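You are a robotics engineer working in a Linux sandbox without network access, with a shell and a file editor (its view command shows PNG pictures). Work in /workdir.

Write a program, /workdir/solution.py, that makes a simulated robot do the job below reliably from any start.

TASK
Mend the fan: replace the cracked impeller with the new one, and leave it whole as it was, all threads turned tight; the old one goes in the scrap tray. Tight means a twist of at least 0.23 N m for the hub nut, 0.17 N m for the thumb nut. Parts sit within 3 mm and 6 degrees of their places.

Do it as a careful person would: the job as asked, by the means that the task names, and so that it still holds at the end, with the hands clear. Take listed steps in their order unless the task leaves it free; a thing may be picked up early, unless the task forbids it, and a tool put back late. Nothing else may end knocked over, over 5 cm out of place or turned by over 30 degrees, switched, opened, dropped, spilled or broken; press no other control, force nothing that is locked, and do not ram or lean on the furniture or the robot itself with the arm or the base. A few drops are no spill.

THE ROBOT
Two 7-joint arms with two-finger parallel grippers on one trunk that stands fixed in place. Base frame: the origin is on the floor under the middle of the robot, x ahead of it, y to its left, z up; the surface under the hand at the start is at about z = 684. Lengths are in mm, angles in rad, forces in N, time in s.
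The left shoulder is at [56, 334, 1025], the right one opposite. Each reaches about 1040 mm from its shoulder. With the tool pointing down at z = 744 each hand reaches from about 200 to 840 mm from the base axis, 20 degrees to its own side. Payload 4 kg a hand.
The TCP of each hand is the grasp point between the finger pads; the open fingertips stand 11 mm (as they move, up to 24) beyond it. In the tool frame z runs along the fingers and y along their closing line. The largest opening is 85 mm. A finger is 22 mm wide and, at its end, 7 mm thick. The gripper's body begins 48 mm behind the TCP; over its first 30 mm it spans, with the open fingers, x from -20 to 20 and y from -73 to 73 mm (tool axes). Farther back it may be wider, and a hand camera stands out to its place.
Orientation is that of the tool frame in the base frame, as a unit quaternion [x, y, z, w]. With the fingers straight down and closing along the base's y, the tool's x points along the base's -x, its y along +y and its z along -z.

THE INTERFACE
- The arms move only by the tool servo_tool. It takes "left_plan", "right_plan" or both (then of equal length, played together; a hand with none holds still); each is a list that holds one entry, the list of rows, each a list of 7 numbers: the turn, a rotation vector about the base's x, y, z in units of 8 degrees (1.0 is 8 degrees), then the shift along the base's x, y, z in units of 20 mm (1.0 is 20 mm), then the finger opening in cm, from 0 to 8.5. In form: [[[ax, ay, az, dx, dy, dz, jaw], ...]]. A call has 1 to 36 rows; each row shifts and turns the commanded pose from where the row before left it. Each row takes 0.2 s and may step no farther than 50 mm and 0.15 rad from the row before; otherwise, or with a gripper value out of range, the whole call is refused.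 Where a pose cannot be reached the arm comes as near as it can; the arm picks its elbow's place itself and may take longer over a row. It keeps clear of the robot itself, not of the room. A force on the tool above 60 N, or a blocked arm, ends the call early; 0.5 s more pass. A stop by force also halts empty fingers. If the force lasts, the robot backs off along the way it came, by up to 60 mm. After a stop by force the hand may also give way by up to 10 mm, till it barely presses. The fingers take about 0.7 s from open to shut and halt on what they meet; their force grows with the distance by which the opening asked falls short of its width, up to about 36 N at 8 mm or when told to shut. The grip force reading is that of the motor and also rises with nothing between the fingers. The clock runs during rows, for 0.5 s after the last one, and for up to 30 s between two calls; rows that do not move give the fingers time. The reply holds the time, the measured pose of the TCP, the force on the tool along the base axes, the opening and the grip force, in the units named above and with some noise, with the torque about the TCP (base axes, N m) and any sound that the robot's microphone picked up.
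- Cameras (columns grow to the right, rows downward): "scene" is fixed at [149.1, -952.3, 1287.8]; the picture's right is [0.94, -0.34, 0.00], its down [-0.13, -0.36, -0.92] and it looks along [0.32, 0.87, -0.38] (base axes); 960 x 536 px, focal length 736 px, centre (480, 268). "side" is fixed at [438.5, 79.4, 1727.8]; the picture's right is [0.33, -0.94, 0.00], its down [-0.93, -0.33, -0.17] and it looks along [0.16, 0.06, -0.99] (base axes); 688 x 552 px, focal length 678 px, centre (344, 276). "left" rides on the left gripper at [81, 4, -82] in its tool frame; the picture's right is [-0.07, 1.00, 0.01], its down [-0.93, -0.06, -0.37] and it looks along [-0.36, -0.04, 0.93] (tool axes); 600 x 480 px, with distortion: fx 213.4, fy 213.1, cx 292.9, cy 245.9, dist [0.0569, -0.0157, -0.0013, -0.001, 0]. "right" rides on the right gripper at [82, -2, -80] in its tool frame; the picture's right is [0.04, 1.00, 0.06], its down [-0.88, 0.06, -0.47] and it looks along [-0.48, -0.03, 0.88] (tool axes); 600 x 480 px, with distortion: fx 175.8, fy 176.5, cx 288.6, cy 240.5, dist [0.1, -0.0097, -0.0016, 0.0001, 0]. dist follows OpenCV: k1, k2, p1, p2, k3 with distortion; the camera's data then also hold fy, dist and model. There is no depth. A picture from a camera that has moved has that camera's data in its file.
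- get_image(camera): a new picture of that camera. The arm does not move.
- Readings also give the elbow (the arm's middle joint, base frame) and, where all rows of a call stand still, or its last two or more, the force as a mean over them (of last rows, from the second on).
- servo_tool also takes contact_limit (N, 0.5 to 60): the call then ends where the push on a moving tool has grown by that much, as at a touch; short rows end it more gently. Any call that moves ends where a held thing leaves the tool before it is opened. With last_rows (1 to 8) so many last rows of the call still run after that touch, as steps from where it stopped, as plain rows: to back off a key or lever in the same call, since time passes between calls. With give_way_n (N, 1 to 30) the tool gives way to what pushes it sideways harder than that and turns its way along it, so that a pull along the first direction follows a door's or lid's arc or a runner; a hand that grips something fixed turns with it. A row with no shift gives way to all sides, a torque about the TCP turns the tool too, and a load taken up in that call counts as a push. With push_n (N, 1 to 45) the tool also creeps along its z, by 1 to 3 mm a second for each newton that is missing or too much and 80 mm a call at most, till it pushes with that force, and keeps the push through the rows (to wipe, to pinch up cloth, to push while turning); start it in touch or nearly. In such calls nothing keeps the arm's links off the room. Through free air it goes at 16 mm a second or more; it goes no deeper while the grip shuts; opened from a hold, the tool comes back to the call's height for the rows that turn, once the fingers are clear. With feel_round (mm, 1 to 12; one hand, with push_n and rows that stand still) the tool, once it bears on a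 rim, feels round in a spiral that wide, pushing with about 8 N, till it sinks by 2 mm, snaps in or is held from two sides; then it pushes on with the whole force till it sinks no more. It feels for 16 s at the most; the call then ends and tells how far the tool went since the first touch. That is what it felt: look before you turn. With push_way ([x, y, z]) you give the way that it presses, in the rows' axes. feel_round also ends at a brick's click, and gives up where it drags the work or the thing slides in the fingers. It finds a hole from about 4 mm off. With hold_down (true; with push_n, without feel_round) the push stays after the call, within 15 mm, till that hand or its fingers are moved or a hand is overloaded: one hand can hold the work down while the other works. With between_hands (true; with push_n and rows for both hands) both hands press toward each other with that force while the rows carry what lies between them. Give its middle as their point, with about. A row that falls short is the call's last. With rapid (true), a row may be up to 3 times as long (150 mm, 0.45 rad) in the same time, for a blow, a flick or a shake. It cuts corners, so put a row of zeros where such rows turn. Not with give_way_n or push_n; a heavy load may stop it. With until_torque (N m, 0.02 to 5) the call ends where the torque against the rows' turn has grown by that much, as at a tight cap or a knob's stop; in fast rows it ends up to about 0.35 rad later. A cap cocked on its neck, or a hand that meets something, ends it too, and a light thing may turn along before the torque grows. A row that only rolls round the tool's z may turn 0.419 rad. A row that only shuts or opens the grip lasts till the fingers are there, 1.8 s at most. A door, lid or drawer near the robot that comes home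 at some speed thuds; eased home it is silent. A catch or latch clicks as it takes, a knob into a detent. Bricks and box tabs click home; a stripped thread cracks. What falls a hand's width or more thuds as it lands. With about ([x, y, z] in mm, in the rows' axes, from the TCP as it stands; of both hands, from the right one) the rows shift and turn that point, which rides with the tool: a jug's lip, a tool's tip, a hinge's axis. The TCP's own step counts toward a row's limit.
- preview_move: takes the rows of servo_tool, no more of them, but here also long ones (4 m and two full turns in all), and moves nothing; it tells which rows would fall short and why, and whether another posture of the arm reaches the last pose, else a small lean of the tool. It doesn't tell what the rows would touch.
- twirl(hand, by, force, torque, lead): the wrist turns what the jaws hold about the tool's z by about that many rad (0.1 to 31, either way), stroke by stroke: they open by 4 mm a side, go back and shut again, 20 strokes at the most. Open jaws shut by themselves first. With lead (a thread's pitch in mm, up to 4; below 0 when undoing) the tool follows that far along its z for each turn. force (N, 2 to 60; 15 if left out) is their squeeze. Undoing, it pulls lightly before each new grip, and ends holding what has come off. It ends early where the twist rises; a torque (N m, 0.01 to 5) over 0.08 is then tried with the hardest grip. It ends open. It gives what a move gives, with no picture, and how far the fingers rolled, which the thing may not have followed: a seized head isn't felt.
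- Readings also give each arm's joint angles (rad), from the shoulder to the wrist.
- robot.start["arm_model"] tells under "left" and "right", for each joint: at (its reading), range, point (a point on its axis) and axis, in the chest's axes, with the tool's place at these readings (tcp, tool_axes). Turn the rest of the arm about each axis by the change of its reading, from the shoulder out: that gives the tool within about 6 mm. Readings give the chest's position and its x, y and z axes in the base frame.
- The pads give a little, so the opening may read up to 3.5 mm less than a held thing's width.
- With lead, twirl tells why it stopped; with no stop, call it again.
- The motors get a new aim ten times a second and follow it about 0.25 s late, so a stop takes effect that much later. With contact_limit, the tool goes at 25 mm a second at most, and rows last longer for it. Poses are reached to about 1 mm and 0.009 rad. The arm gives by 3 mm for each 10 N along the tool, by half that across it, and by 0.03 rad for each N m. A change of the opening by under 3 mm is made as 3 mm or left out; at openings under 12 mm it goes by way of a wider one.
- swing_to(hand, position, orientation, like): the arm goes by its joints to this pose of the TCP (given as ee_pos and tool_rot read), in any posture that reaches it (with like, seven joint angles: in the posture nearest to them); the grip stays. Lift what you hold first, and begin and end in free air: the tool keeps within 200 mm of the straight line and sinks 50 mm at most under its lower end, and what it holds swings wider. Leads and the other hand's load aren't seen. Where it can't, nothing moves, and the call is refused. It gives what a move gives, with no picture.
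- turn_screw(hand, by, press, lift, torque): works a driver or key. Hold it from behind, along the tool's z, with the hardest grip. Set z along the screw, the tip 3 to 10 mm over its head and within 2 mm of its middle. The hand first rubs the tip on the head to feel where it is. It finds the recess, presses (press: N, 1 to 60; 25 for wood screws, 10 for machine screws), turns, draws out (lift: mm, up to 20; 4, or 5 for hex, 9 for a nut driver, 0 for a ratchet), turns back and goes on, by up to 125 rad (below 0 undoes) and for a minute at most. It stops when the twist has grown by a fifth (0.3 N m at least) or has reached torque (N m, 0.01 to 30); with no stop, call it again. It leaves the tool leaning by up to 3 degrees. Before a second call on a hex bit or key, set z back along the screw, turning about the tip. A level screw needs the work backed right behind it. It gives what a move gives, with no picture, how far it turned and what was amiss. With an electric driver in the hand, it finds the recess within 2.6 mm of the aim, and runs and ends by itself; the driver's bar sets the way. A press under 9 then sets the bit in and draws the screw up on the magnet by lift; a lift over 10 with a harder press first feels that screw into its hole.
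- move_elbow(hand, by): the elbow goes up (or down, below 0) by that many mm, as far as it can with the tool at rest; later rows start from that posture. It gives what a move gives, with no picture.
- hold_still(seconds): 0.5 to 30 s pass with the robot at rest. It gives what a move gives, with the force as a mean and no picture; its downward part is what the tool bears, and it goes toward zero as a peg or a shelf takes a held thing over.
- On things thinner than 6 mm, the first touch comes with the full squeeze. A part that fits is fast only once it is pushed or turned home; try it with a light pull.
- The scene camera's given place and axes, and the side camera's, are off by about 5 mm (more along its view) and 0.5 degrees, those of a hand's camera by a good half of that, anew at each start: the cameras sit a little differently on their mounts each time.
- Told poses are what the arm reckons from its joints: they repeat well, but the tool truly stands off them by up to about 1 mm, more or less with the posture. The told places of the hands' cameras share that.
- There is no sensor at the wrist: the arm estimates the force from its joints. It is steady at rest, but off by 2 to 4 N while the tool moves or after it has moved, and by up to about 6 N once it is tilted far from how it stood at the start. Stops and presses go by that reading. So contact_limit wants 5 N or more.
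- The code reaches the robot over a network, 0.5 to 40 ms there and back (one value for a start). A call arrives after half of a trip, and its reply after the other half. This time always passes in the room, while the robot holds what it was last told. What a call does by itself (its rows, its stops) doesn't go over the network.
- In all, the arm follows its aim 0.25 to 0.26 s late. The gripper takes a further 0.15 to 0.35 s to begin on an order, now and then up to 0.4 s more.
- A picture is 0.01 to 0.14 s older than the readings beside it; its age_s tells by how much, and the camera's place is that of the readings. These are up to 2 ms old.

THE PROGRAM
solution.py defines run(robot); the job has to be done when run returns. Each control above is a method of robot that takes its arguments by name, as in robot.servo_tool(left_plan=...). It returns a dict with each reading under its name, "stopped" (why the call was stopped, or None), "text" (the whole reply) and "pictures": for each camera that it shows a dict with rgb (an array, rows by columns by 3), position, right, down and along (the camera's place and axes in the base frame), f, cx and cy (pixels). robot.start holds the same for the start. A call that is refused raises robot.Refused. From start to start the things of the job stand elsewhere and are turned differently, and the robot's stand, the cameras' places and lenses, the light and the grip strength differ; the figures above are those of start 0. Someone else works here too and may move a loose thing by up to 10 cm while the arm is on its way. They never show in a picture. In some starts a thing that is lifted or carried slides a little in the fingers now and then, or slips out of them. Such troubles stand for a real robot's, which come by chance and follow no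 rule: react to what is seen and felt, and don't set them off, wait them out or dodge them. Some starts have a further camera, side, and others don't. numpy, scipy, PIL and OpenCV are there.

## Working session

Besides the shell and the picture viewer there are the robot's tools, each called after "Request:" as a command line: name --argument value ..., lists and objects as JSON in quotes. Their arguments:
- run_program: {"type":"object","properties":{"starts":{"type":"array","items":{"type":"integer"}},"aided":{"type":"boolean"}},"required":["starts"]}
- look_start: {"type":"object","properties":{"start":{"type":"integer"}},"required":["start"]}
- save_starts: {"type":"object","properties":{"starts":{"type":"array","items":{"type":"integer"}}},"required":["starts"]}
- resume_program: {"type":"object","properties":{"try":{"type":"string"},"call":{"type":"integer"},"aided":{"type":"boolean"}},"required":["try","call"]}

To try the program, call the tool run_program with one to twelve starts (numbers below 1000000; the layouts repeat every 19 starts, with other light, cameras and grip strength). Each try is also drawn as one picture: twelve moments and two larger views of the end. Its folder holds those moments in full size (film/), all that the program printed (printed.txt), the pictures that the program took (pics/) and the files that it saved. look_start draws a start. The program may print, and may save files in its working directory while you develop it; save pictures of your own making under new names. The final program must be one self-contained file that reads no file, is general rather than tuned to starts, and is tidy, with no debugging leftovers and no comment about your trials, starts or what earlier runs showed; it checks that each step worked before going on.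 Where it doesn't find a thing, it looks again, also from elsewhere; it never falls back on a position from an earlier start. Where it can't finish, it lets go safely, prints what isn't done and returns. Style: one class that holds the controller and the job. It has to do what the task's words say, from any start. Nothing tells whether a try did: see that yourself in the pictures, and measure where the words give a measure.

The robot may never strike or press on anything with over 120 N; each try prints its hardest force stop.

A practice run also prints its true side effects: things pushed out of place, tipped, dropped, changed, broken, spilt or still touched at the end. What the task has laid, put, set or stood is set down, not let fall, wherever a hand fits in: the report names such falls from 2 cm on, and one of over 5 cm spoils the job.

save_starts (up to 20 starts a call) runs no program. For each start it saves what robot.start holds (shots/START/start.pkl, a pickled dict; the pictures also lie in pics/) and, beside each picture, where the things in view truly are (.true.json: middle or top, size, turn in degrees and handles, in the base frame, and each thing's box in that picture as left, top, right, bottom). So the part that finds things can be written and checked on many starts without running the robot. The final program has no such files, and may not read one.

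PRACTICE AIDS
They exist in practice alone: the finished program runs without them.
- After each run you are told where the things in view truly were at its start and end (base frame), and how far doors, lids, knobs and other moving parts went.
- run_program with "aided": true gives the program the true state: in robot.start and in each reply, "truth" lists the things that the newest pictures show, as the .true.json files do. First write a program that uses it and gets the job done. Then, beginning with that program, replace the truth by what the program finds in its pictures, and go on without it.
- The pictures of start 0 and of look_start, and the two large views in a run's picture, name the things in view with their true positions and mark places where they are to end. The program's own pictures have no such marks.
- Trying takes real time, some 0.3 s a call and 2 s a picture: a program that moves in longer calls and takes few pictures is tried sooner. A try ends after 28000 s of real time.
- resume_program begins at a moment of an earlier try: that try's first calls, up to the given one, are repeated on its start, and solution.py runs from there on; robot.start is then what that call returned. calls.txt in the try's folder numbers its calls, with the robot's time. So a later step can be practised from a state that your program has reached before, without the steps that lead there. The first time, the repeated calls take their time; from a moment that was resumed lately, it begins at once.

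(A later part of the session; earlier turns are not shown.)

```bash
cd /workdir && cat src/4_job.py
```

```text
    # ---- handling ----

    def grip_height(self, part, foot):
        """The height of the TCP that holds a part whose foot is at this height."""
        return foot + part.grip[1] * self.tall + fingertip(part.grip[0] * self.wide)

    def is_gripped(self, part):
        """Whether the fingers are halted by something as wide as a part's boss."""
        width = self.read("width")
        play = 11 if part.fallen else 3
        return width > self.arm.jaw + 2 and abs(width - part.grip[0] * self.wide) < play

    def open_for(self, part):
        """Asks for an opening that just clears a part; the guard leaves a thumb nut little room."""
        tight = part.where == "fan" and part.colour == "brass"
        self.arm.jaw = part.grip[0] * self.wide + (6.5 if tight else 11)

    def straddle(self, part, yaw):
        """Brings the open fingers down on both sides of a part's boss."""
        pos = at_height(part.pos, self.grip_height(part, part.pos[2]))
        hover = pos + up((part.height - part.grip[1]) * self.tall + 5)
        self.open_for(part)
        self.travel(hover, yaw)
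        self.settle(hover, yaw, 0.5)
        part.tilted = self.touch(pos[2])
        require(not part.tilted, f"the fingers landed on top of the {part.name}")

    def take_hold(self, part):
        """Shuts the fingers on a part that they straddle."""
        if self.set_jaw(0.0) < 10 and part.where == "fan":
            self.note_fall(part, part.pos)
        require(self.is_gripped(part), f"the fingers missed the {part.name}")
        self.note_hold(part)

    def note_hold(self, part):
        """Notes how a part sits between the fingers that have just shut on it."""
        tcp, yaw = self.read("ee_pos"), self.tool_yaw()
        part.offset = np.array([(part.pos - tcp) @ heading(yaw), 0.0, part.pos[2] - tcp[2]])
        part.turn = part.yaw - yaw
        self.held = part

    def note_fall(self, part, pos):
        """Notes that a part has to be sought on the table near a position, on any face."""
        part.pos, part.where, part.fallen = at_height(pos, self.table), "table", True

    def lever(self, yaw):
        """The way from the TCP to the foot of the held part, at this yaw of the tool."""
        return Rotation.from_euler("z", yaw).apply(self.held.offset)

    def foot(self):
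        """Where the held part is."""
        return self.read("ee_pos") + self.lever(self.tool_yaw())

    def stroke(self, turn, lead, **options):
        """Turns the held part while pulling or pushing it lightly; tells how far it rose."""
        start = self.read("ee_pos")[2]
        self.move(at_height(self.arm.aim, start + lead), self.arm.yaw + turn, **options)
        return self.read("ee_pos")[2] - start

    def wring(self, lead):
        """Works an impeller along a tight shaft by twisting it to and fro."""
        self.adopt_pose()
        for turn in (0.8, -1.6, 0.8):
            self.stroke(turn, lead)

    def lift(self):
        """Draws the held part straight up, off the table or clear of its pins."""
        part = self.held
        on_pins = apart(self.foot(), self.fan) < 80 * self.wide
        top = self.table + (part.perch * self.tall + 5 if on_pins else 12)
        for _ in range(8):
            stuck = self.move(at_height(self.arm.aim, max(top, self.foot()[2]) - part.offset[2]),
                              step=3.0, contact_limit=12)
            if not (stuck and on_pins and self.is_gripped(part)):
                break
            self.adopt_pose()
            if "impeller" in part.name:
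                self.wring(6.0)
        require(self.is_gripped(part) and self.foot()[2] > top - 3,
                f"the {part.name} did not come up")
        part.where = "hand"

    def grasp(self, part):
        """Takes hold of a part where it is known to be."""
        self.straddle(part, self.clear_yaw(part.pos))
        self.take_hold(part)

    def pick(self, part):
        """Picks a part up; a loose one is looked for first, since it may have been moved."""
        if part.where == "table":
            self.locate(part)
        self.grasp(part)
        self.lift()

    def let_go(self, where):
        """Opens the fingers from the held part, which stands by now, and rises clear of it."""
        part = self.held
        part.pos, part.yaw, part.where = self.foot(), self.tool_yaw() + part.turn, where
        self.held = None
        self.open_for(part)
        self.move(at_height(self.arm.aim, self.read("ee_pos")[2]), rest=3)
        self.move(self.arm.aim + up(20), step=10.0)

    def ease_open(self):
        """Opens the fingers just enough to free whatever is between them."""
        self.held = None
        self.set_jaw(min(float(self.read("width")) + 6.5, 85.0))

    def set_down(self, spot, yaw=None):
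        """Stands the held part on a spot, by touch."""
        part = self.held
        self.carry(spot, self.clear_yaw(spot) if yaw is None else yaw)
        touched = self.touch(spot[2] - part.offset[2] - 12) and self.is_gripped(part)
        require(touched and self.foot()[2] < spot[2] + 12, f"the {part.name} found no footing")
        self.let_go("table")
        part.pos[2] = spot[2]

    def fetch(self, part, arm):
        """Gets a part into an arm's grip; if need be the other arm first sets it within reach."""
        if part.where == "table" and self.leeway(arm, part.pos) >= 0:
            self.use(arm)
            self.pick(part)
            if self.arm is not arm:
                self.set_down(self.free_spot(part, self.arms))
        else:
            self.use(self.worker if part.where == "fan" else self.arm_for(part.pos))
            spot = None if self.arm is arm else self.checked_spot(part, self.arms)
            self.pick(part)
            if self.arm is not arm:
                self.set_down(spot)
        if not self.held:
            self.use(arm)
            self.pick(part)
        require(self.arm is arm, f"the {part.name} is out of the {arm.name} arm's reach")

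    def jiggle(self, pos, attempt):
        """Rubs the held part lightly round a position, so that its holes can find their pins."""
        reach, twist = JIGGLES[attempt]
        angles = np.linspace(0, 6 * np.pi, 31)
        swell = np.interp(angles, [0, 3, 12, angles[-1]], [0, 1, 1, 0.6])
        loops = heading(angles + 2.4 * attempt) * reach * swell[:, None]
        self.follow(at_height(pos, self.read("ee_pos")[2] - 1.7) + loops,
                    twist * swell * np.sin(angles * 2 / 3))

    def insert(self, yaw, rest):
        """Lowers the held part onto its pins till its foot is at the height of rest."""
        part = self.held
        perch = self.table + part.perch * self.tall
        hover = at_height(part.home, perch + 5) - self.lever(yaw)
        self.carry(part.home, yaw)
        if not self.touch(hover[2]):
            self.settle(hover, yaw)
        for attempt in range(len(JIGGLES) if part.thread or part is self.new else 3):
            if self.lower(rest):
                return
            self.move(yaw=yaw)
            self.jiggle(hover, attempt)
            self.adopt_pose()
        require(self.lower(rest), f"the {part.name} did not go onto its seat")

    def lower(self, rest):
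        """Lowers the held part by touch; tells whether its foot got down to the height of rest."""
        part = self.held
        perch = self.table + part.perch * self.tall
        for _ in range(7):
            self.touch(rest - part.offset[2] - 6)
            require(self.is_gripped(part), f"the {part.name} left the fingers")
            foot = self.foot()[2]
            if part is self.new and rest + 0.7 < foot < perch - 5:
                self.wring(-4.5)
            if self.foot()[2] > foot - 1.5:
                break
        return foot < rest + min(4.5, (perch - rest) / 2.2)

    # ---- fallen parts ----

    def is_upright(self, nut):
        """An upright hub nut hides its bore; a thumb nut shows it and is broad at the top."""
        if nut.tilted or nut.shows_bore == (nut is self.hub_nut):
            return False
        top = nut.pos + up(nut.height * self.tall)
        felt = self.feel_height(top, 12)
        nut.tilted = felt > top[2] + 2.2
        if nut.tilted or nut is self.hub_nut:
            return not nut.tilted
        self.open_for(nut)
        self.move(rest=2)
        self.touch(felt - 2.3 + fingertip(18.0))
        halted = self.set_jaw(16.0 * self.wide) > 18.5 * self.wide
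        rode_up = self.read("ee_pos")[2] - fingertip(18.0) > felt - 0.6
        self.open_for(nut)
        self.move(rest=2)
        self.rise_to(self.arm.aim[2] + 20)
        return halted or rode_up

    def drag_out(self, nut, spot):
        """Moves a fallen nut as it lies to a spot, where its axis points at the shoulder."""
        easy = self.easy_yaw(nut.pos)
        yaws = easy + wrap(nut.yaw - easy, np.pi) + np.array([0.0, -np.pi / 2, np.pi / 2])
        room = np.min([self.room(nut.pos + side * 27 * heading(yaws + np.pi / 2), ignore=nut)
                       for side in (1, -1)], 0)
        best = np.argmax(np.minimum(room, 12) - abs(yaws - yaws[0]) - abs(yaws - easy) / 2)
        self.arm.jaw = np.clip(26 + room[best], 30, 55)
        grip = nut.pos + up(3 + fingertip(nut.grip[0]))
        self.travel(grip + up(26), yaws[best])
        self.touch(grip[2])
        require(self.set_jaw(0.0) > 8, f"the fingers missed the fallen {nut.name}")
        self.note_hold(nut)
        self.lift()
        easy = self.easy_yaw(spot)
        self.set_down(spot, easy + wrap(-nut.turn, np.pi))

    def tip_over(self, nut):
        """Turns a fallen nut onto its next face, by leaning the hand from one side to the other."""
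        easy = self.easy_yaw(nut.pos)
        yaw = easy + nut.tilted * wrap(nut.yaw - easy, np.pi)

        def stance(pitch, height):
            return nut.pos + up(height) - pointing_down(yaw, pitch) @ up(fingertip(nut.grip[0]) - 3)

        self.arm.jaw = 44.0
        self.travel(stance(-0.45, 35), yaw)
        self.pitch_to(-0.45)
        self.touch(stance(-0.45, 8.5)[2])
        require(self.set_jaw(0.0) > 8, f"the fingers missed the fallen {nut.name}")
        self.move(stance(0.9, 40), step=10.0)
        self.pitch_to(0.9)
        self.touch(stance(0.9, 5)[2])
        self.set_jaw(36.0)
        self.untangle()

    def seize_rim(self, impeller):
        """Grips an impeller by the outer corners of two blades, as it is too wide to span."""
        self.locate(impeller)
        count, angle = impeller.marks[:2]
        easy, period = self.easy_yaw(impeller.pos), 2 * np.pi / count
        gap = easy + wrap(impeller.yaw + angle + period / 2 - easy, period)
        yaws = gap + np.arange(-2, 3) * period
        aside = 11 + 0.55 * impeller.radius * self.wide
        grips = impeller.pos + aside * heading(yaws) + up(fingertip(0.0) - 1)
        best = np.min([self.room(grips + side * 50 * heading(yaws + np.pi / 2), ignore=impeller)
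                       for side in (1, -1)], 0).argmax()
        self.arm.jaw = 85.0
        self.travel(grips[best] + up(40), yaws[best])
        self.touch(grips[best][2])
        require(self.set_jaw(0.0) > 40, f"the fingers missed the fallen {impeller.name}")
        self.note_hold(impeller)

    def lay_down(self, spot):
        """Lays an impeller that is held by its rim on a spot, and sees where it comes to lie."""
        impeller = self.held
        self.carry(spot, self.clear_yaw(spot))
        self.touch(self.table - impeller.offset[2])
        impeller.pos = at_height(self.foot(), self.table)
        self.ease_open()
        self.rise_to(self.arm.aim[2] + 30)
        self.locate(impeller)

    def stand_up(self, part):
        """Finds a part that has fallen and, if it is a nut, gets it back on its foot."""
        for _ in range(9):
            self.locate(part)
            if not part.thread or self.is_upright(part):
                part.fallen = False
                return
            spot = self.free_spot(part, [self.arm])
            if apart(spot, part.pos) > 24:
                self.drag_out(part, spot)
            else:
                self.tip_over(part)
        raise RuntimeError(f"the {part.name} does not stand up")

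    # ---- threads ----

    def reckon_rise(self, nut):
        """Places a nut on its thread by its turns, but no lower than the fingers can follow it."""
        least, most = nut.fenced * self.tall, (nut.thread - nut.seat) * self.tall
        nut.pos = nut.home + up(np.clip(nut.wound / (2 * np.pi) * PITCH, least, most))

    def wind_back(self, nut, twist):
        """Opens the fingers from a nut on its thread and turns the wrist for the next stroke."""
        self.reckon_rise(nut)
        axis = at_height(nut.pos, self.grip_height(nut, nut.pos[2]))
        yaw = self.easy_yaw(axis) + twist
        self.held = None
        self.open_for(nut)
        self.move(axis, rest=1)
        if nut.fenced:
            self.rise_to(self.grip_height(nut, self.table + nut.thread * self.tall) + 2.5)
            self.move(yaw=yaw)
        self.settle(axis, yaw, 0.9)

    def reach_for(self, nut):
        """Straddles a nut on its thread with the fingers across the line of the studs."""
        self.reckon_rise(nut)
        near = self.easy_yaw(nut.home) - 1.1
        self.straddle(nut, near + wrap(self.fan_yaw - near, np.pi))

    def unscrew(self, nut):
        """Turns a nut, stroke by stroke, till it follows a light pull."""
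        self.reach_for(nut)
        for _ in range(18):
            self.wind_back(nut, -HALF_STROKE)
            self.take_hold(nut)
            rise = self.stroke(2 * HALF_STROKE, 4.0 if nut.wound > 0 else 1.0)
            nut.wound += 2 * HALF_STROKE
            if rise > 2.6:
                return
        raise RuntimeError(f"the {nut.name} does not come off")

    def start_thread(self, nut):
        """Sets a nut on its pin and turns it till it withstands a light pull."""
        self.fetch(nut, nut.arm)
        yaw = self.easy_yaw(nut.home)
        self.insert(yaw, self.table + nut.thread * self.tall)
        for attempt in range(4):
            self.move(yaw=yaw + HALF_STROKE)
            self.stroke(-2 * HALF_STROKE, -3.0, until_torque=0.4)
            if self.stroke(0.0, 4.0, rest=1) < 2.0:
                nut.where = "fan"
                nut.wound -= 2 * HALF_STROKE
                return
            self.touch(self.arm.aim[2] - 10)
            self.jiggle(nut.home - self.lever(self.arm.yaw), attempt)
            self.touch(self.arm.aim[2] - 10)
        raise RuntimeError(f"the thread of the {nut.name} does not take")

    def run_down(self, nut):
        """Gives a nut back, with a light grip, the turns that it took to undo it."""
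        while nut.wound > HALF_STROKE:
            nut.wound -= HALF_STROKE
            self.wind_back(nut, HALF_STROKE)
            self.set_jaw(nut.grip[0] * self.wide - 2.5)
            self.stroke(-2 * HALF_STROKE, -PITCH, until_torque=0.3)
            nut.wound -= max(self.easy_yaw(nut.home) - self.arm.yaw, 0.0)

    def tighten(self, nut):
        """Turns a nut to its torque, in strokes so short that the fingers stay off the guard."""
        across_studs = wrap(self.fan_yaw - self.easy_yaw(nut.home), np.pi)
        for _ in range(30):
            self.wind_back(nut, across_studs + 0.45)
            self.reply = self.robot.twirl(hand=self.arm.name, by=0.8, force=20, torque=nut.torque,
                                          lead=PITCH)
            self.adopt_pose()
            if "rose to the torque" in (self.reply["stopped"] or ""):
                return
        raise RuntimeError(f"the {nut.name} does not get tight")

    def screw_on(self, nut):
        """Runs a nut down, tightens it and feels whether it is on its seat."""
        if nut.where == "fan":
            self.use(nut.arm)
            self.reach_for(nut)
        else:
            self.start_thread(nut)
        self.run_down(nut)
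        self.tighten(nut)
        top = nut.home + up(nut.height * self.tall)
        if self.feel_height(top, 9) > top[2] + 2:
            self.unscrew(nut)
            self.lift()
            raise RuntimeError(f"the {nut.name} jammed short of its seat")

    # ---- the job ----

    def pull_loose(self, disc):
        """Pulls the disc out of its catches; a stretched arm has to lean its hand to do so."""
        width = disc.grip[0] * self.wide
        for pitch, elbow, twist in PULLING_POSTURES:
            yaw = self.easy_yaw(disc.pos)
            tip = disc.pos + up(disc.grip[1] * self.tall + 5 * np.sin(pitch))
            self.arm.jaw = width + 11
            self.travel(tip + up(fingertip(width) + 20), yaw)
            self.pitch_to(pitch)
            self.shift_elbow(elbow)
            yaw += twist * np.sign((self.read("elbow") - tip) @ heading(yaw + np.pi / 2))
            pos = tip - pointing_down(yaw, pitch) @ [-10 * np.sin(pitch), 0.0, fingertip(width)]
            self.settle(pos + up(22), yaw, 0.5)
            require(not self.touch(pos[2]), "the fingers landed on top of the knob")
            self.take_hold(disc)
            self.move(self.arm.aim + up(28 if pitch else 18), step=2.0, contact_limit=50)
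            self.move(rest=3)
            risen = self.foot()[2] > disc.pos[2] + 10 and self.is_gripped(disc)
            if risen and not pitch:
                return
            if risen:
                self.touch(pos[2] - 2, 5)
            self.move(at_height(self.arm.aim, self.read("ee_pos")[2]), step=5.0)
            self.let_go("fan")
            self.shift_elbow(-elbow)
            self.pitch_to(0.0)
            if risen or "pop" in self.last_sound:
                return self.grasp(disc)
            disc.pos = disc.home
        raise RuntimeError("the front disc does not come loose")

    def take_off(self, part):
        """Takes a part off the fan and stands it on the table."""
        if part.where == "fan":
            self.use(part.arm)
            spot = self.checked_spot(part, [part.arm])
            if part is self.disc:
                self.pull_loose(part)
            elif part.thread:
                self.unscrew(part)
            else:
                self.grasp(part)
            self.lift()
            self.set_down(spot)

    def lies_in_tray(self, part):
        """Looks whether the red of the tray shows all round a part."""
        view = self.look_at(part.pos, 200, 70)
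        ring = self.outline([(part.radius + 7, 13, 1)], part.pos, self.wide)[0]
        return np.mean(self.sample(view, self.colour_map(view, "red"), ring)[0] > 0.2) > 0.8

    def scrap(self, part):
        """Lays a part in the middle of the scrap tray; by its rim if it has fallen on its boss."""
        if part.where == "table" and self.lies_in_tray(part):
            return
        self.use(self.arm_for(self.tray.pos))
        self.locate(self.tray)
        upturned = part.where == "table" and part.tilted
        if upturned:
            self.seize_rim(part)
        else:
            self.fetch(part, self.arm_for(self.tray.pos))
        require(self.leeway(self.arm, self.tray.pos) > -8, "the tray is out of reach")
        if upturned:
            self.lay_down(self.tray.pos)
        else:
            self.set_down(self.tray.pos + up(self.tray.floor * self.tall))
            part.pos[2] = self.table
        require(self.lies_in_tray(part), f"the {part.name} is not in the tray")

    def put_on(self, part):
        """Sets a part on its seat in the fan, turned as the fan is."""
        self.take_off(part)
        self.fetch(part, self.worker)
        easy = self.easy_yaw(part.home)
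        period = 2 * np.pi / (part.marks[0] if part is self.new else 1)
        self.insert(easy + wrap(self.fan_yaw - part.turn - easy, period),
                    part.home[2] + (4 if part is self.disc else 0))
        self.let_go("fan")
        if part is self.guard:
            self.check_ears(part)
        if part is self.disc:
            self.press_home(part)

    def check_ears(self, guard):
        """Looks that the guard's ears are on the studs; beside them it would sink just as far."""
        spokes = Record(pos=guard.home, yaw=self.fan_yaw, colour=guard.colour, marks=guard.spokes)
        guard.yaw = self.find_yaw([self.look_at(guard.home, 200, 80)], spokes)
        require(abs(guard.yaw - self.fan_yaw) < 0.07, "the ears of the guard missed the studs")

    def press_home(self, disc):
        """Presses on the disc's knob till it snaps in and is as low as it was found."""
        knob = disc.home + up(disc.height * self.tall)
        for force in (0, 30, 48, 57):
            if force:
                self.touch(knob[2] + fingertip(0.0) - SPRINGINESS * force, force)
                self.move(self.above(self.arm.aim, knob[2] + fingertip(0.0) + 16), step=10.0)
            proud = self.feel_height(knob, 16) - knob[2]
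            disc.pos = disc.home + up(proud)
            require(proud < 8, "the legs of the front disc missed their holes")
            if force and proud < 1.5 and "snap" in self.last_sound:
                return
        raise RuntimeError("the front disc does not go home")

    def recover(self, on_the_spot):
        """Leaves the hand empty and clear after a step that went wrong, and notes what fell.

        A held part is stood on a free spot, or as a last resort on whatever is under it.
        """
        part = self.held
        with suppress(RuntimeError):
            self.move(self.read("ee_pos"))
        if part and part.where == "hand" and self.is_gripped(part):
            if not on_the_spot:
                self.lift()
                self.set_down(self.free_spot(part, [self.arm]))
                return self.untangle()
            with suppress(RuntimeError):
                self.touch(self.table - part.offset[2] - 12)
        if part and part.where != "fan":
            part.yaw = self.tool_yaw() + part.turn
            if part.where == "hand" and apart(self.foot(), part.home) < 8:
                part.pos, part.where = part.home, "fan"
            else:
                self.note_fall(part, self.foot())
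        self.ease_open()
        if self.table is not None:
            self.untangle()

    def attempt(self, name, action, *arguments):
        """Carries out an action and tells whether it worked."""
        try:
            action(*arguments)
            return True
        except (RuntimeError, self.robot.Refused) as trouble:
            print(f"Trouble when trying to {name}: {trouble}")
            return False

    def take_step(self, action, *arguments):
        """Carries out a step of the job, after seeing to whatever has fallen."""
        for part in self.parts:
            if part.fallen:
                self.stand_up(part)
        action(*arguments)

    def persist(self, name, *step):
        """Tries a step till it works, freeing the hand after each miss; tells whether it did."""
        for _ in range(TRIES):
            if self.attempt(name, self.take_step, *step):
                return True
            for on_the_spot in (False, False, True, True):
                if self.attempt("free the hand", self.recover, on_the_spot):
                    break
        return False

    def run(self):
        """Does the job step by step, draws the hands back and tells how far it got."""
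        steps = [("find the fan and its parts", self.take_stock),
                 ("take the front disc off", self.take_off, self.disc),
                 ("find the thumb nuts", self.measure_studs)]
        steps += [(f"take the {part.name} off", self.take_off, part)
                  for part in (*self.thumb_nuts, self.guard, self.hub_nut)]
        steps += [("put the cracked impeller in the tray", self.scrap, self.old)]
        steps += [(f"fit the {part.name}", self.screw_on if part.thread else self.put_on, part)
                  for part in (self.new, self.hub_nut, self.guard, *self.thumb_nuts, self.disc)]
        while steps and self.persist(*steps[0]):
            del steps[0]
        if self.table is not None:
            self.attempt("draw the hands back", self.withdraw)
        if steps:
            print("Not done:", "; ".join(step[0] for step in steps))
        else:
            print("The fan is mended.")


def run(robot):
    FanRepair(robot).run()
```

Request:
run_program --starts '[208,209,210,211,212,213,214,215,216,217,218,219]'

```text
start 208: the program ran to its end; ended at 1107 s after 613 calls; force stops 0; side effects: none; picture: runs/054_start208/film.png
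truly, at the start (base frame, mm): new impeller middle [505.0, 27.0, 668.0], turned -177.0 degrees; finger guard middle [459.0, -130.0, 733.0], turned -97.0 degrees; thumb nut middle [467.0, -64.0, 726.0], turned -97.0 degrees; thumb nut middle [451.0, -197.0, 726.0], turned -97.0 degrees; front disc middle [459.0, -130.0, 739.0], turned -97.0 degrees; cracked impeller middle [460.0, -130.0, 707.0], turned -97.0 degrees; scrap tray top [345.0, -426.0, 661.0], turned -40.0 degrees; scrap tray middle [345.0, -426.0, 670.0], turned -40.0 degrees
truly, at the end (base frame, mm): new impeller middle [459.0, -131.0, 707.0], turned 161.0 degrees; finger guard middle [459.0, -130.0, 733.0], turned -97.0 degrees; thumb nut middle [467.0, -64.0, 726.0], turned 114.0 degrees; thumb nut middle [451.0, -197.0, 726.0], turned 130.0 degrees; front disc middle [459.0, -130.0, 739.0], turned -97.0 degrees; cracked impeller middle [346.0, -427.0, 672.0], turned -141.0 degrees; scrap tray top [345.0, -426.0, 661.0], turned -40.0 degrees; scrap tray middle [345.0, -426.0, 670.0], turned -40.0 degrees
The fan is mended.

start 209: the program ran to its end; ended at 1341 s after 710 calls; force stops 0; side effects: none; picture: runs/054_start209/film.png
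truly, at the start (base frame, mm): new impeller middle [509.0, 305.0, 695.0], turned 135.0 degrees; finger guard middle [647.0, 120.0, 760.0], turned -87.0 degrees; hub nut middle [647.0, 120.0, 752.0], turned -87.0 degrees; thumb nut middle [643.0, 183.0, 753.0], turned -87.0 degrees; thumb nut middle [650.0, 56.0, 753.0], turned -87.0 degrees; front disc middle [647.0, 120.0, 766.0], turned -87.0 degrees; cracked impeller middle [648.0, 120.0, 734.0], turned -87.0 degrees; scrap tray top [656.0, -84.0, 687.0], turned -53.0 degrees; scrap tray middle [656.0, -84.0, 697.0], turned -53.0 degrees
truly, at the end (base frame, mm): new impeller middle [646.0, 120.0, 734.0], turned 67.0 degrees; finger guard middle [647.0, 121.0, 760.0], turned -87.0 degrees; thumb nut middle [643.0, 183.0, 753.0], turned -163.0 degrees; front disc middle [647.0, 120.0, 766.0], turned -87.0 degrees; cracked impeller middle [660.0, -86.0, 699.0], turned 175.0 degrees; scrap tray top [656.0, -84.0, 687.0], turned -53.0 degrees
The fan is mended.

start 210: the program ran to its end; ended at 1349 s after 721 calls; force stops 0; side effects: none; picture: runs/054_start210/film.png
truly, at the start (base frame, mm): new impeller middle [369.0, -304.0, 660.0], turned -65.0 degrees; finger guard middle [518.0, 3.0, 724.0], turned -90.0 degrees; hub nut middle [518.0, 3.0, 717.0], turned -90.0 degrees; thumb nut middle [518.0, 67.0, 717.0], turned -90.0 degrees; thumb nut middle [518.0, -60.0, 717.0], turned -90.0 degrees; front disc middle [518.0, 3.0, 730.0], turned -90.0 degrees; cracked impeller middle [519.0, 3.0, 699.0], turned -90.0 degrees; scrap tray top [510.0, 270.0, 653.0], turned -107.0 degrees; scrap tray middle [510.0, 270.0, 662.0], turned -107.0 degrees; leaflet middle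 [811.0, 106.0, 763.0], turned -91.0 degrees
truly, at the end (base frame, mm): new impeller middle [517.0, 3.0, 699.0], turned 115.0 degrees; finger guard middle [519.0, 4.0, 724.0], turned -90.0 degrees; hub nut middle [518.0, 3.0, 717.0], turned -16.0 degrees; thumb nut middle [518.0, -60.0, 717.0], turned -51.0 degrees; front disc middle [518.0, 3.0, 730.0], turned -90.0 degrees; cracked impeller middle [511.0, 271.0, 664.0], turned -64.0 degrees; scrap tray top [510.0, 270.0, 653.0], turned -107.0 degrees; scrap tray middle [510.0, 270.0, 662.0], turned -107.0 degrees
The fan is mended.

start 211: the program ran to its end; ended at 1382 s after 725 calls; force stops 0; side effects: none; picture: runs/054_start211/film.png
truly, at the start (base frame, mm): new impeller middle [421.0, -267.0, 839.0], turned 73.0 degrees; finger guard middle [537.0, 30.0, 914.0], turned -87.0 degrees; hub nut middle [537.0, 30.0, 905.0], turned -87.0 degrees; thumb nut middle [533.0, 103.0, 905.0], turned -87.0 degrees; thumb nut middle [540.0, -44.0, 905.0], turned -87.0 degrees; front disc middle [537.0, 30.0, 920.0], turned -87.0 degrees; cracked impeller middle [538.0, 30.0, 884.0], turned -87.0 degrees; scrap tray top [469.0, 262.0, 830.0], turned 131.0 degrees; scrap tray middle [469.0, 262.0, 841.0], turned 131.0 degrees
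truly, at the end (base frame, mm): new impeller middle [537.0, 28.0, 884.0], turned 171.0 degrees; finger guard middle [537.0, 30.0, 914.0], turned -87.0 degrees; hub nut middle [537.0, 30.0, 905.0], turned 153.0 degrees; thumb nut middle [540.0, -44.0, 905.0], turned 135.0 degrees; front disc middle [537.0, 30.0, 920.0], turned -87.0 degrees; cracked impeller middle [470.0, 262.0, 843.0], turned -65.0 degrees; scrap tray top [469.0, 262.0, 830.0], turned 131.0 degrees; scrap tray middle [469.0, 262.0, 841.0], turned 131.0 degrees
The fan is mended.

start 212: the program ran to its end; ended at 1215 s after 628 calls; force stops 0; side effects: none; picture: runs/054_start212/film.png
truly, at the start (base frame, mm): new impeller middle [478.0, 146.0, 865.0], turned 162.0 degrees; finger guard middle [556.0, -148.0, 944.0], turned -96.0 degrees; hub nut middle [556.0, -148.0, 934.0], turned -96.0 degrees; thumb nut middle [564.0, -78.0, 935.0], turned -96.0 degrees; thumb nut middle [549.0, -217.0, 935.0], turned -96.0 degrees; front disc middle [556.0, -148.0, 950.0], turned -96.0 degrees; cracked impeller middle [557.0, -148.0, 912.0], turned -96.0 degrees; scrap tray top [506.0, -431.0, 855.0], turned -85.0 degrees; scrap tray middle [506.0, -431.0, 867.0], turned -85.0 degrees
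truly, at the end (base frame, mm): new impeller middle [556.0, -147.0, 912.0], turned 111.0 degrees; finger guard middle [557.0, -147.0, 943.0], turned -96.0 degrees; hub nut middle [556.0, -148.0, 934.0], turned 36.0 degrees; thumb nut middle [564.0, -78.0, 935.0], turned 21.0 degrees; thumb nut middle [549.0, -217.0, 935.0], turned 37.0 degrees; front disc middle [556.0, -148.0, 950.0], turned -96.0 degrees; cracked impeller middle [505.0, -430.0, 869.0], turned -129.0 degrees; scrap tray top [506.0, -431.0, 855.0], turned -85.0 degrees; scrap tray middle [506.0, -431.0, 867.0], turned -85.0 degrees
The fan is mended.

start 213: the program ran to its end; ended at 1362 s after 691 calls; force stops 0; side effects: none; picture: runs/054_start213/film.png
truly, at the start (base frame, mm): new impeller middle [436.0, 120.0, 818.0], turned -145.0 degrees; finger guard middle [639.0, 3.0, 900.0], turned -84.0 degrees; thumb nut middle [631.0, 74.0, 891.0], turned -84.0 degrees; thumb nut middle [646.0, -68.0, 891.0], turned -84.0 degrees; front disc middle [639.0, 3.0, 908.0], turned -84.0 degrees; cracked impeller middle [640.0, 3.0, 867.0], turned -84.0 degrees; scrap tray top [684.0, -239.0, 808.0], turned -89.0 degrees; scrap tray middle [684.0, -239.0, 820.0], turned -89.0 degrees
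truly, at the end (base frame, mm): new impeller middle [640.0, 2.0, 867.0], turned -135.0 degrees; finger guard middle [639.0, 4.0, 900.0], turned -84.0 degrees; thumb nut middle [631.0, 74.0, 891.0], turned 143.0 degrees; front disc middle [639.0, 3.0, 908.0], turned -84.0 degrees; cracked impeller middle [685.0, -238.0, 822.0], turned 179.0 degrees; scrap tray top [684.0, -239.0, 808.0], turned -89.0 degrees
The fan is mended.

start 214: the program ran to its end; ended at 1143 s after 635 calls; force stops 0; side effects: none; picture: runs/054_start214/film.png
truly, at the start (base frame, mm): new impeller middle [456.0, -204.0, 777.0], turned -43.0 degrees; finger guard middle [550.0, 89.0, 846.0], turned -90.0 degrees; thumb nut middle [550.0, 160.0, 838.0], turned -90.0 degrees; thumb nut middle [549.0, 17.0, 838.0], turned -90.0 degrees; front disc middle [550.0, 89.0, 852.0], turned -90.0 degrees; cracked impeller middle [551.0, 89.0, 819.0], turned -90.0 degrees; scrap tray top [516.0, 394.0, 769.0], turned 69.0 degrees; scrap tray middle [516.0, 394.0, 779.0], turned 69.0 degrees
truly, at the end (base frame, mm): new impeller middle [550.0, 89.0, 819.0], turned -38.0 degrees; finger guard middle [551.0, 89.0, 846.0], turned -91.0 degrees; thumb nut middle [549.0, 17.0, 838.0], turned -162.0 degrees; front disc middle [550.0, 89.0, 852.0], turned -90.0 degrees; cracked impeller middle [517.0, 392.0, 781.0], turned -57.0 degrees; scrap tray top [517.0, 394.0, 769.0], turned 69.0 degrees; scrap tray middle [517.0, 394.0, 779.0], turned 69.0 degrees
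The fan is mended.

start 215: the program ran to its end; ended at 1329 s after 692 calls; force stops 0; side effects: none; picture: runs/054_start215/film.png
truly, at the start (base frame, mm): new impeller middle [628.0, 253.0, 711.0], turned -160.0 degrees; finger guard middle [630.0, -54.0, 774.0], turned -95.0 degrees; hub nut middle [630.0, -54.0, 767.0], turned -95.0 degrees; thumb nut middle [635.0, 10.0, 767.0], turned -95.0 degrees; thumb nut middle [624.0, -117.0, 767.0], turned -95.0 degrees; front disc middle [630.0, -54.0, 780.0], turned -95.0 degrees; cracked impeller middle [631.0, -54.0, 749.0], turned -95.0 degrees; scrap tray top [657.0, -339.0, 703.0], turned -102.0 degrees; scrap tray middle [657.0, -339.0, 712.0], turned -102.0 degrees
truly, at the end (base frame, mm): new impeller middle [631.0, -54.0, 749.0], turned -145.0 degrees; finger guard middle [630.0, -53.0, 774.0], turned -94.0 degrees; hub nut middle [630.0, -54.0, 767.0], turned -143.0 degrees; thumb nut middle [635.0, 10.0, 767.0], turned -170.0 degrees; thumb nut middle [624.0, -117.0, 767.0], turned -138.0 degrees; front disc middle [630.0, -54.0, 780.0], turned -95.0 degrees; cracked impeller middle [657.0, -337.0, 714.0], turned -120.0 degrees; scrap tray top [657.0, -339.0, 703.0], turned -102.0 degrees
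The fan is mended.

start 216: the program ran to its end; ended at 1531 s after 824 calls; force stops 0; side effects: none; picture: runs/054_start216/film.png
truly, at the start (base frame, mm): new impeller middle [708.0, 284.0, 716.0], turned 82.0 degrees; finger guard middle [560.0, -66.0, 790.0], turned -92.0 degrees; hub nut middle [560.0, -66.0, 782.0], turned -92.0 degrees; thumb nut middle [562.0, -3.0, 782.0], turned -92.0 degrees; thumb nut middle [558.0, -130.0, 782.0], turned -92.0 degrees; front disc middle [560.0, -66.0, 797.0], turned -92.0 degrees; cracked impeller middle [561.0, -66.0, 761.0], turned -92.0 degrees; scrap tray top [586.0, -438.0, 708.0], turned -85.0 degrees; scrap tray middle [586.0, -438.0, 718.0], turned -85.0 degrees
truly, at the end (base frame, mm): new impeller middle [561.0, -65.0, 761.0], turned -40.0 degrees; finger guard middle [559.0, -67.0, 790.0], turned -92.0 degrees; hub nut middle [560.0, -66.0, 782.0], turned -62.0 degrees; thumb nut middle [558.0, -130.0, 782.0], turned -88.0 degrees; front disc middle [560.0, -66.0, 797.0], turned -92.0 degrees; cracked impeller middle [590.0, -439.0, 720.0], turned -131.0 degrees; scrap tray top [586.0, -438.0, 708.0], turned -85.0 degrees; scrap tray middle [586.0, -438.0, 718.0], turned -85.0 degrees
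Trouble when trying to fit the new impeller: the right arm was stopped: stopped in row 3 (right hand): the held thing left the tool; the commanded pose is now the measured one
Trouble when trying to fit the thumb nut: the right arm was stopped: stopped in row 1 (right hand): the held thing left the tool; the commanded pose is now the measured one
The fan is mended.

start 217: the program ran to its end; ended at 1330 s after 684 calls; force stops 0; side effects: none; picture: runs/054_start217/film.png
truly, at the start (base frame, mm): new impeller middle [632.0, -314.0, 728.0], turned -3.0 degrees; finger guard middle [571.0, -91.0, 803.0], turned -92.0 degrees; hub nut middle [571.0, -91.0, 795.0], turned -92.0 degrees; thumb nut middle [573.0, -23.0, 795.0], turned -92.0 degrees; thumb nut middle [569.0, -159.0, 795.0], turned -92.0 degrees; front disc middle [571.0, -91.0, 810.0], turned -92.0 degrees; cracked impeller middle [572.0, -91.0, 773.0], turned -92.0 degrees; scrap tray top [530.0, 151.0, 718.0], turned 23.0 degrees; scrap tray middle [530.0, 151.0, 730.0], turned 23.0 degrees
truly, at the end (base frame, mm): new impeller middle [571.0, -90.0, 773.0], turned 12.0 degrees; finger guard middle [572.0, -91.0, 803.0], turned -92.0 degrees; hub nut middle [571.0, -91.0, 795.0], turned 123.0 degrees; thumb nut middle [573.0, -23.0, 795.0], turned 114.0 degrees; thumb nut middle [569.0, -159.0, 795.0], turned 106.0 degrees; front disc middle [571.0, -91.0, 810.0], turned -92.0 degrees; cracked impeller middle [533.0, 153.0, 732.0], turned -71.0 degrees; scrap tray top [530.0, 151.0, 718.0], turned 23.0 degrees
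The fan is mended.

start 218: the program ran to its end; ended at 1308 s after 677 calls; force stops 0; side effects: none; picture: runs/054_start218/film.png
truly, at the start (base frame, mm): new impeller middle [565.0, -402.0, 799.0], turned 141.0 degrees; finger guard middle [671.0, -136.0, 881.0], turned -95.0 degrees; hub nut middle [671.0, -136.0, 871.0], turned -95.0 degrees; thumb nut middle [678.0, -65.0, 871.0], turned -95.0 degrees; thumb nut middle [665.0, -207.0, 871.0], turned -95.0 degrees; front disc middle [671.0, -136.0, 888.0], turned -95.0 degrees; cracked impeller middle [672.0, -136.0, 848.0], turned -95.0 degrees; scrap tray top [671.0, 78.0, 789.0], turned -117.0 degrees
truly, at the end (base frame, mm): new impeller middle [671.0, -137.0, 848.0], turned 162.0 degrees; finger guard middle [672.0, -135.0, 881.0], turned -95.0 degrees; hub nut middle [671.0, -136.0, 871.0], turned -172.0 degrees; thumb nut middle [665.0, -207.0, 871.0], turned -143.0 degrees; front disc middle [671.0, -136.0, 888.0], turned -95.0 degrees; cracked impeller middle [667.0, 83.0, 803.0], turned 4.0 degrees; scrap tray top [671.0, 78.0, 789.0], turned -117.0 degrees
The fan is mended.

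start 219: the program ran to its end; ended at 1349 s after 718 calls; force stops 0; side effects: none; picture: runs/054_start219/film.png
truly, at the start (base frame, mm): new impeller middle [526.0, -432.0, 665.0], turned -93.0 degrees; finger guard middle [520.0, -95.0, 726.0], turned -92.0 degrees; hub nut middle [520.0, -95.0, 719.0], turned -92.0 degrees; thumb nut middle [523.0, -33.0, 719.0], turned -92.0 degrees; thumb nut middle [518.0, -158.0, 719.0], turned -92.0 degrees; front disc middle [520.0, -95.0, 732.0], turned -92.0 degrees; cracked impeller middle [521.0, -95.0, 702.0], turned -92.0 degrees; scrap tray top [399.0, 276.0, 657.0], turned -12.0 degrees; scrap tray middle [399.0, 276.0, 666.0], turned -12.0 degrees; leaflet middle [795.0, -96.0, 769.0], turned -106.0 degrees
truly, at the end (base frame, mm): new impeller middle [521.0, -94.0, 702.0], turned -40.0 degrees; finger guard middle [521.0, -95.0, 726.0], turned -92.0 degrees; hub nut middle [520.0, -95.0, 719.0], turned 106.0 degrees; thumb nut middle [523.0, -33.0, 719.0], turned 31.0 degrees; thumb nut middle [518.0, -158.0, 719.0], turned 180.0 degrees; front disc middle [520.0, -95.0, 732.0], turned -92.0 degrees; cracked impeller middle [401.0, 277.0, 668.0], turned 9.0 degrees; scrap tray top [399.0, 276.0, 657.0], turned -12.0 degrees; scrap tray middle [399.0, 276.0, 666.0], turned -12.0 degrees
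The fan is mended.
```

View /workdir/runs/054_start216/film.png

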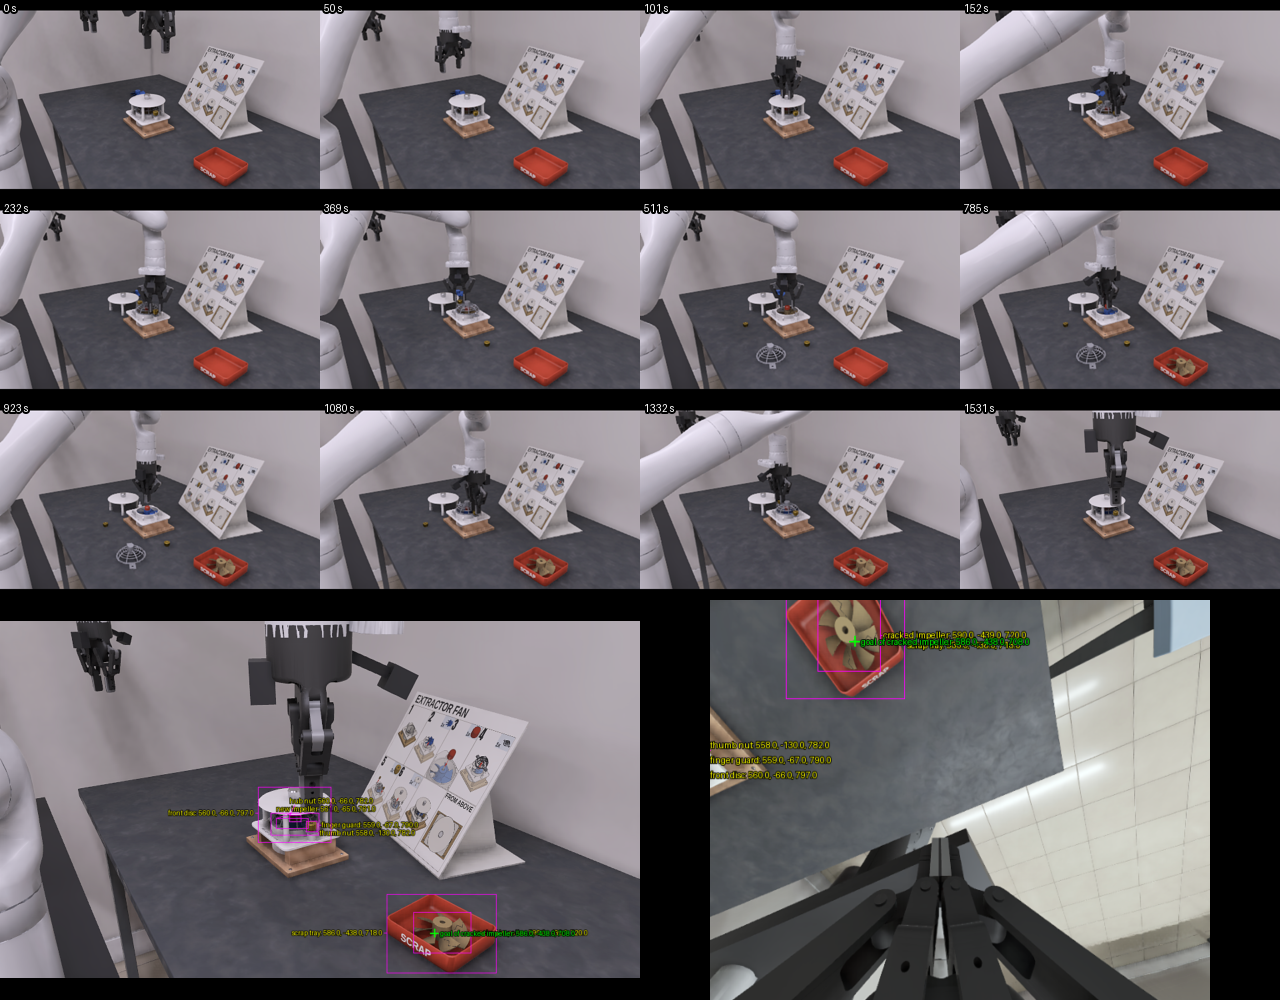

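```bash
cd /workdir && ls runs/054_start216 runs/054_start216/film && ls runs/054_start216/pics | tail -8 && tail -5 runs/054_start216/calls.txt | cut -c1-300
```

```text
runs/054_start216:
calls.txt
film
film.png
pics
printed.txt
solution.py

runs/054_start216/film:
00_0s.png
01_50s.png
02_101s.png
03_152s.png
04_232s.png
05_369s.png
06_511s.png
07_785s.png
08_923s.png
09_1080s.png
10_1332s.png
11_1531s.png
834_right.json
834_right.png
838_right.json
838_right.png
842_right.json
842_right.png
845_right.json
845_right.png
820 1524.8 s servo_tool
821 1526.0 s servo_tool
822 1526.7 s servo_tool
823 1527.4 s servo_tool
824 1531.1 s servo_tool
```

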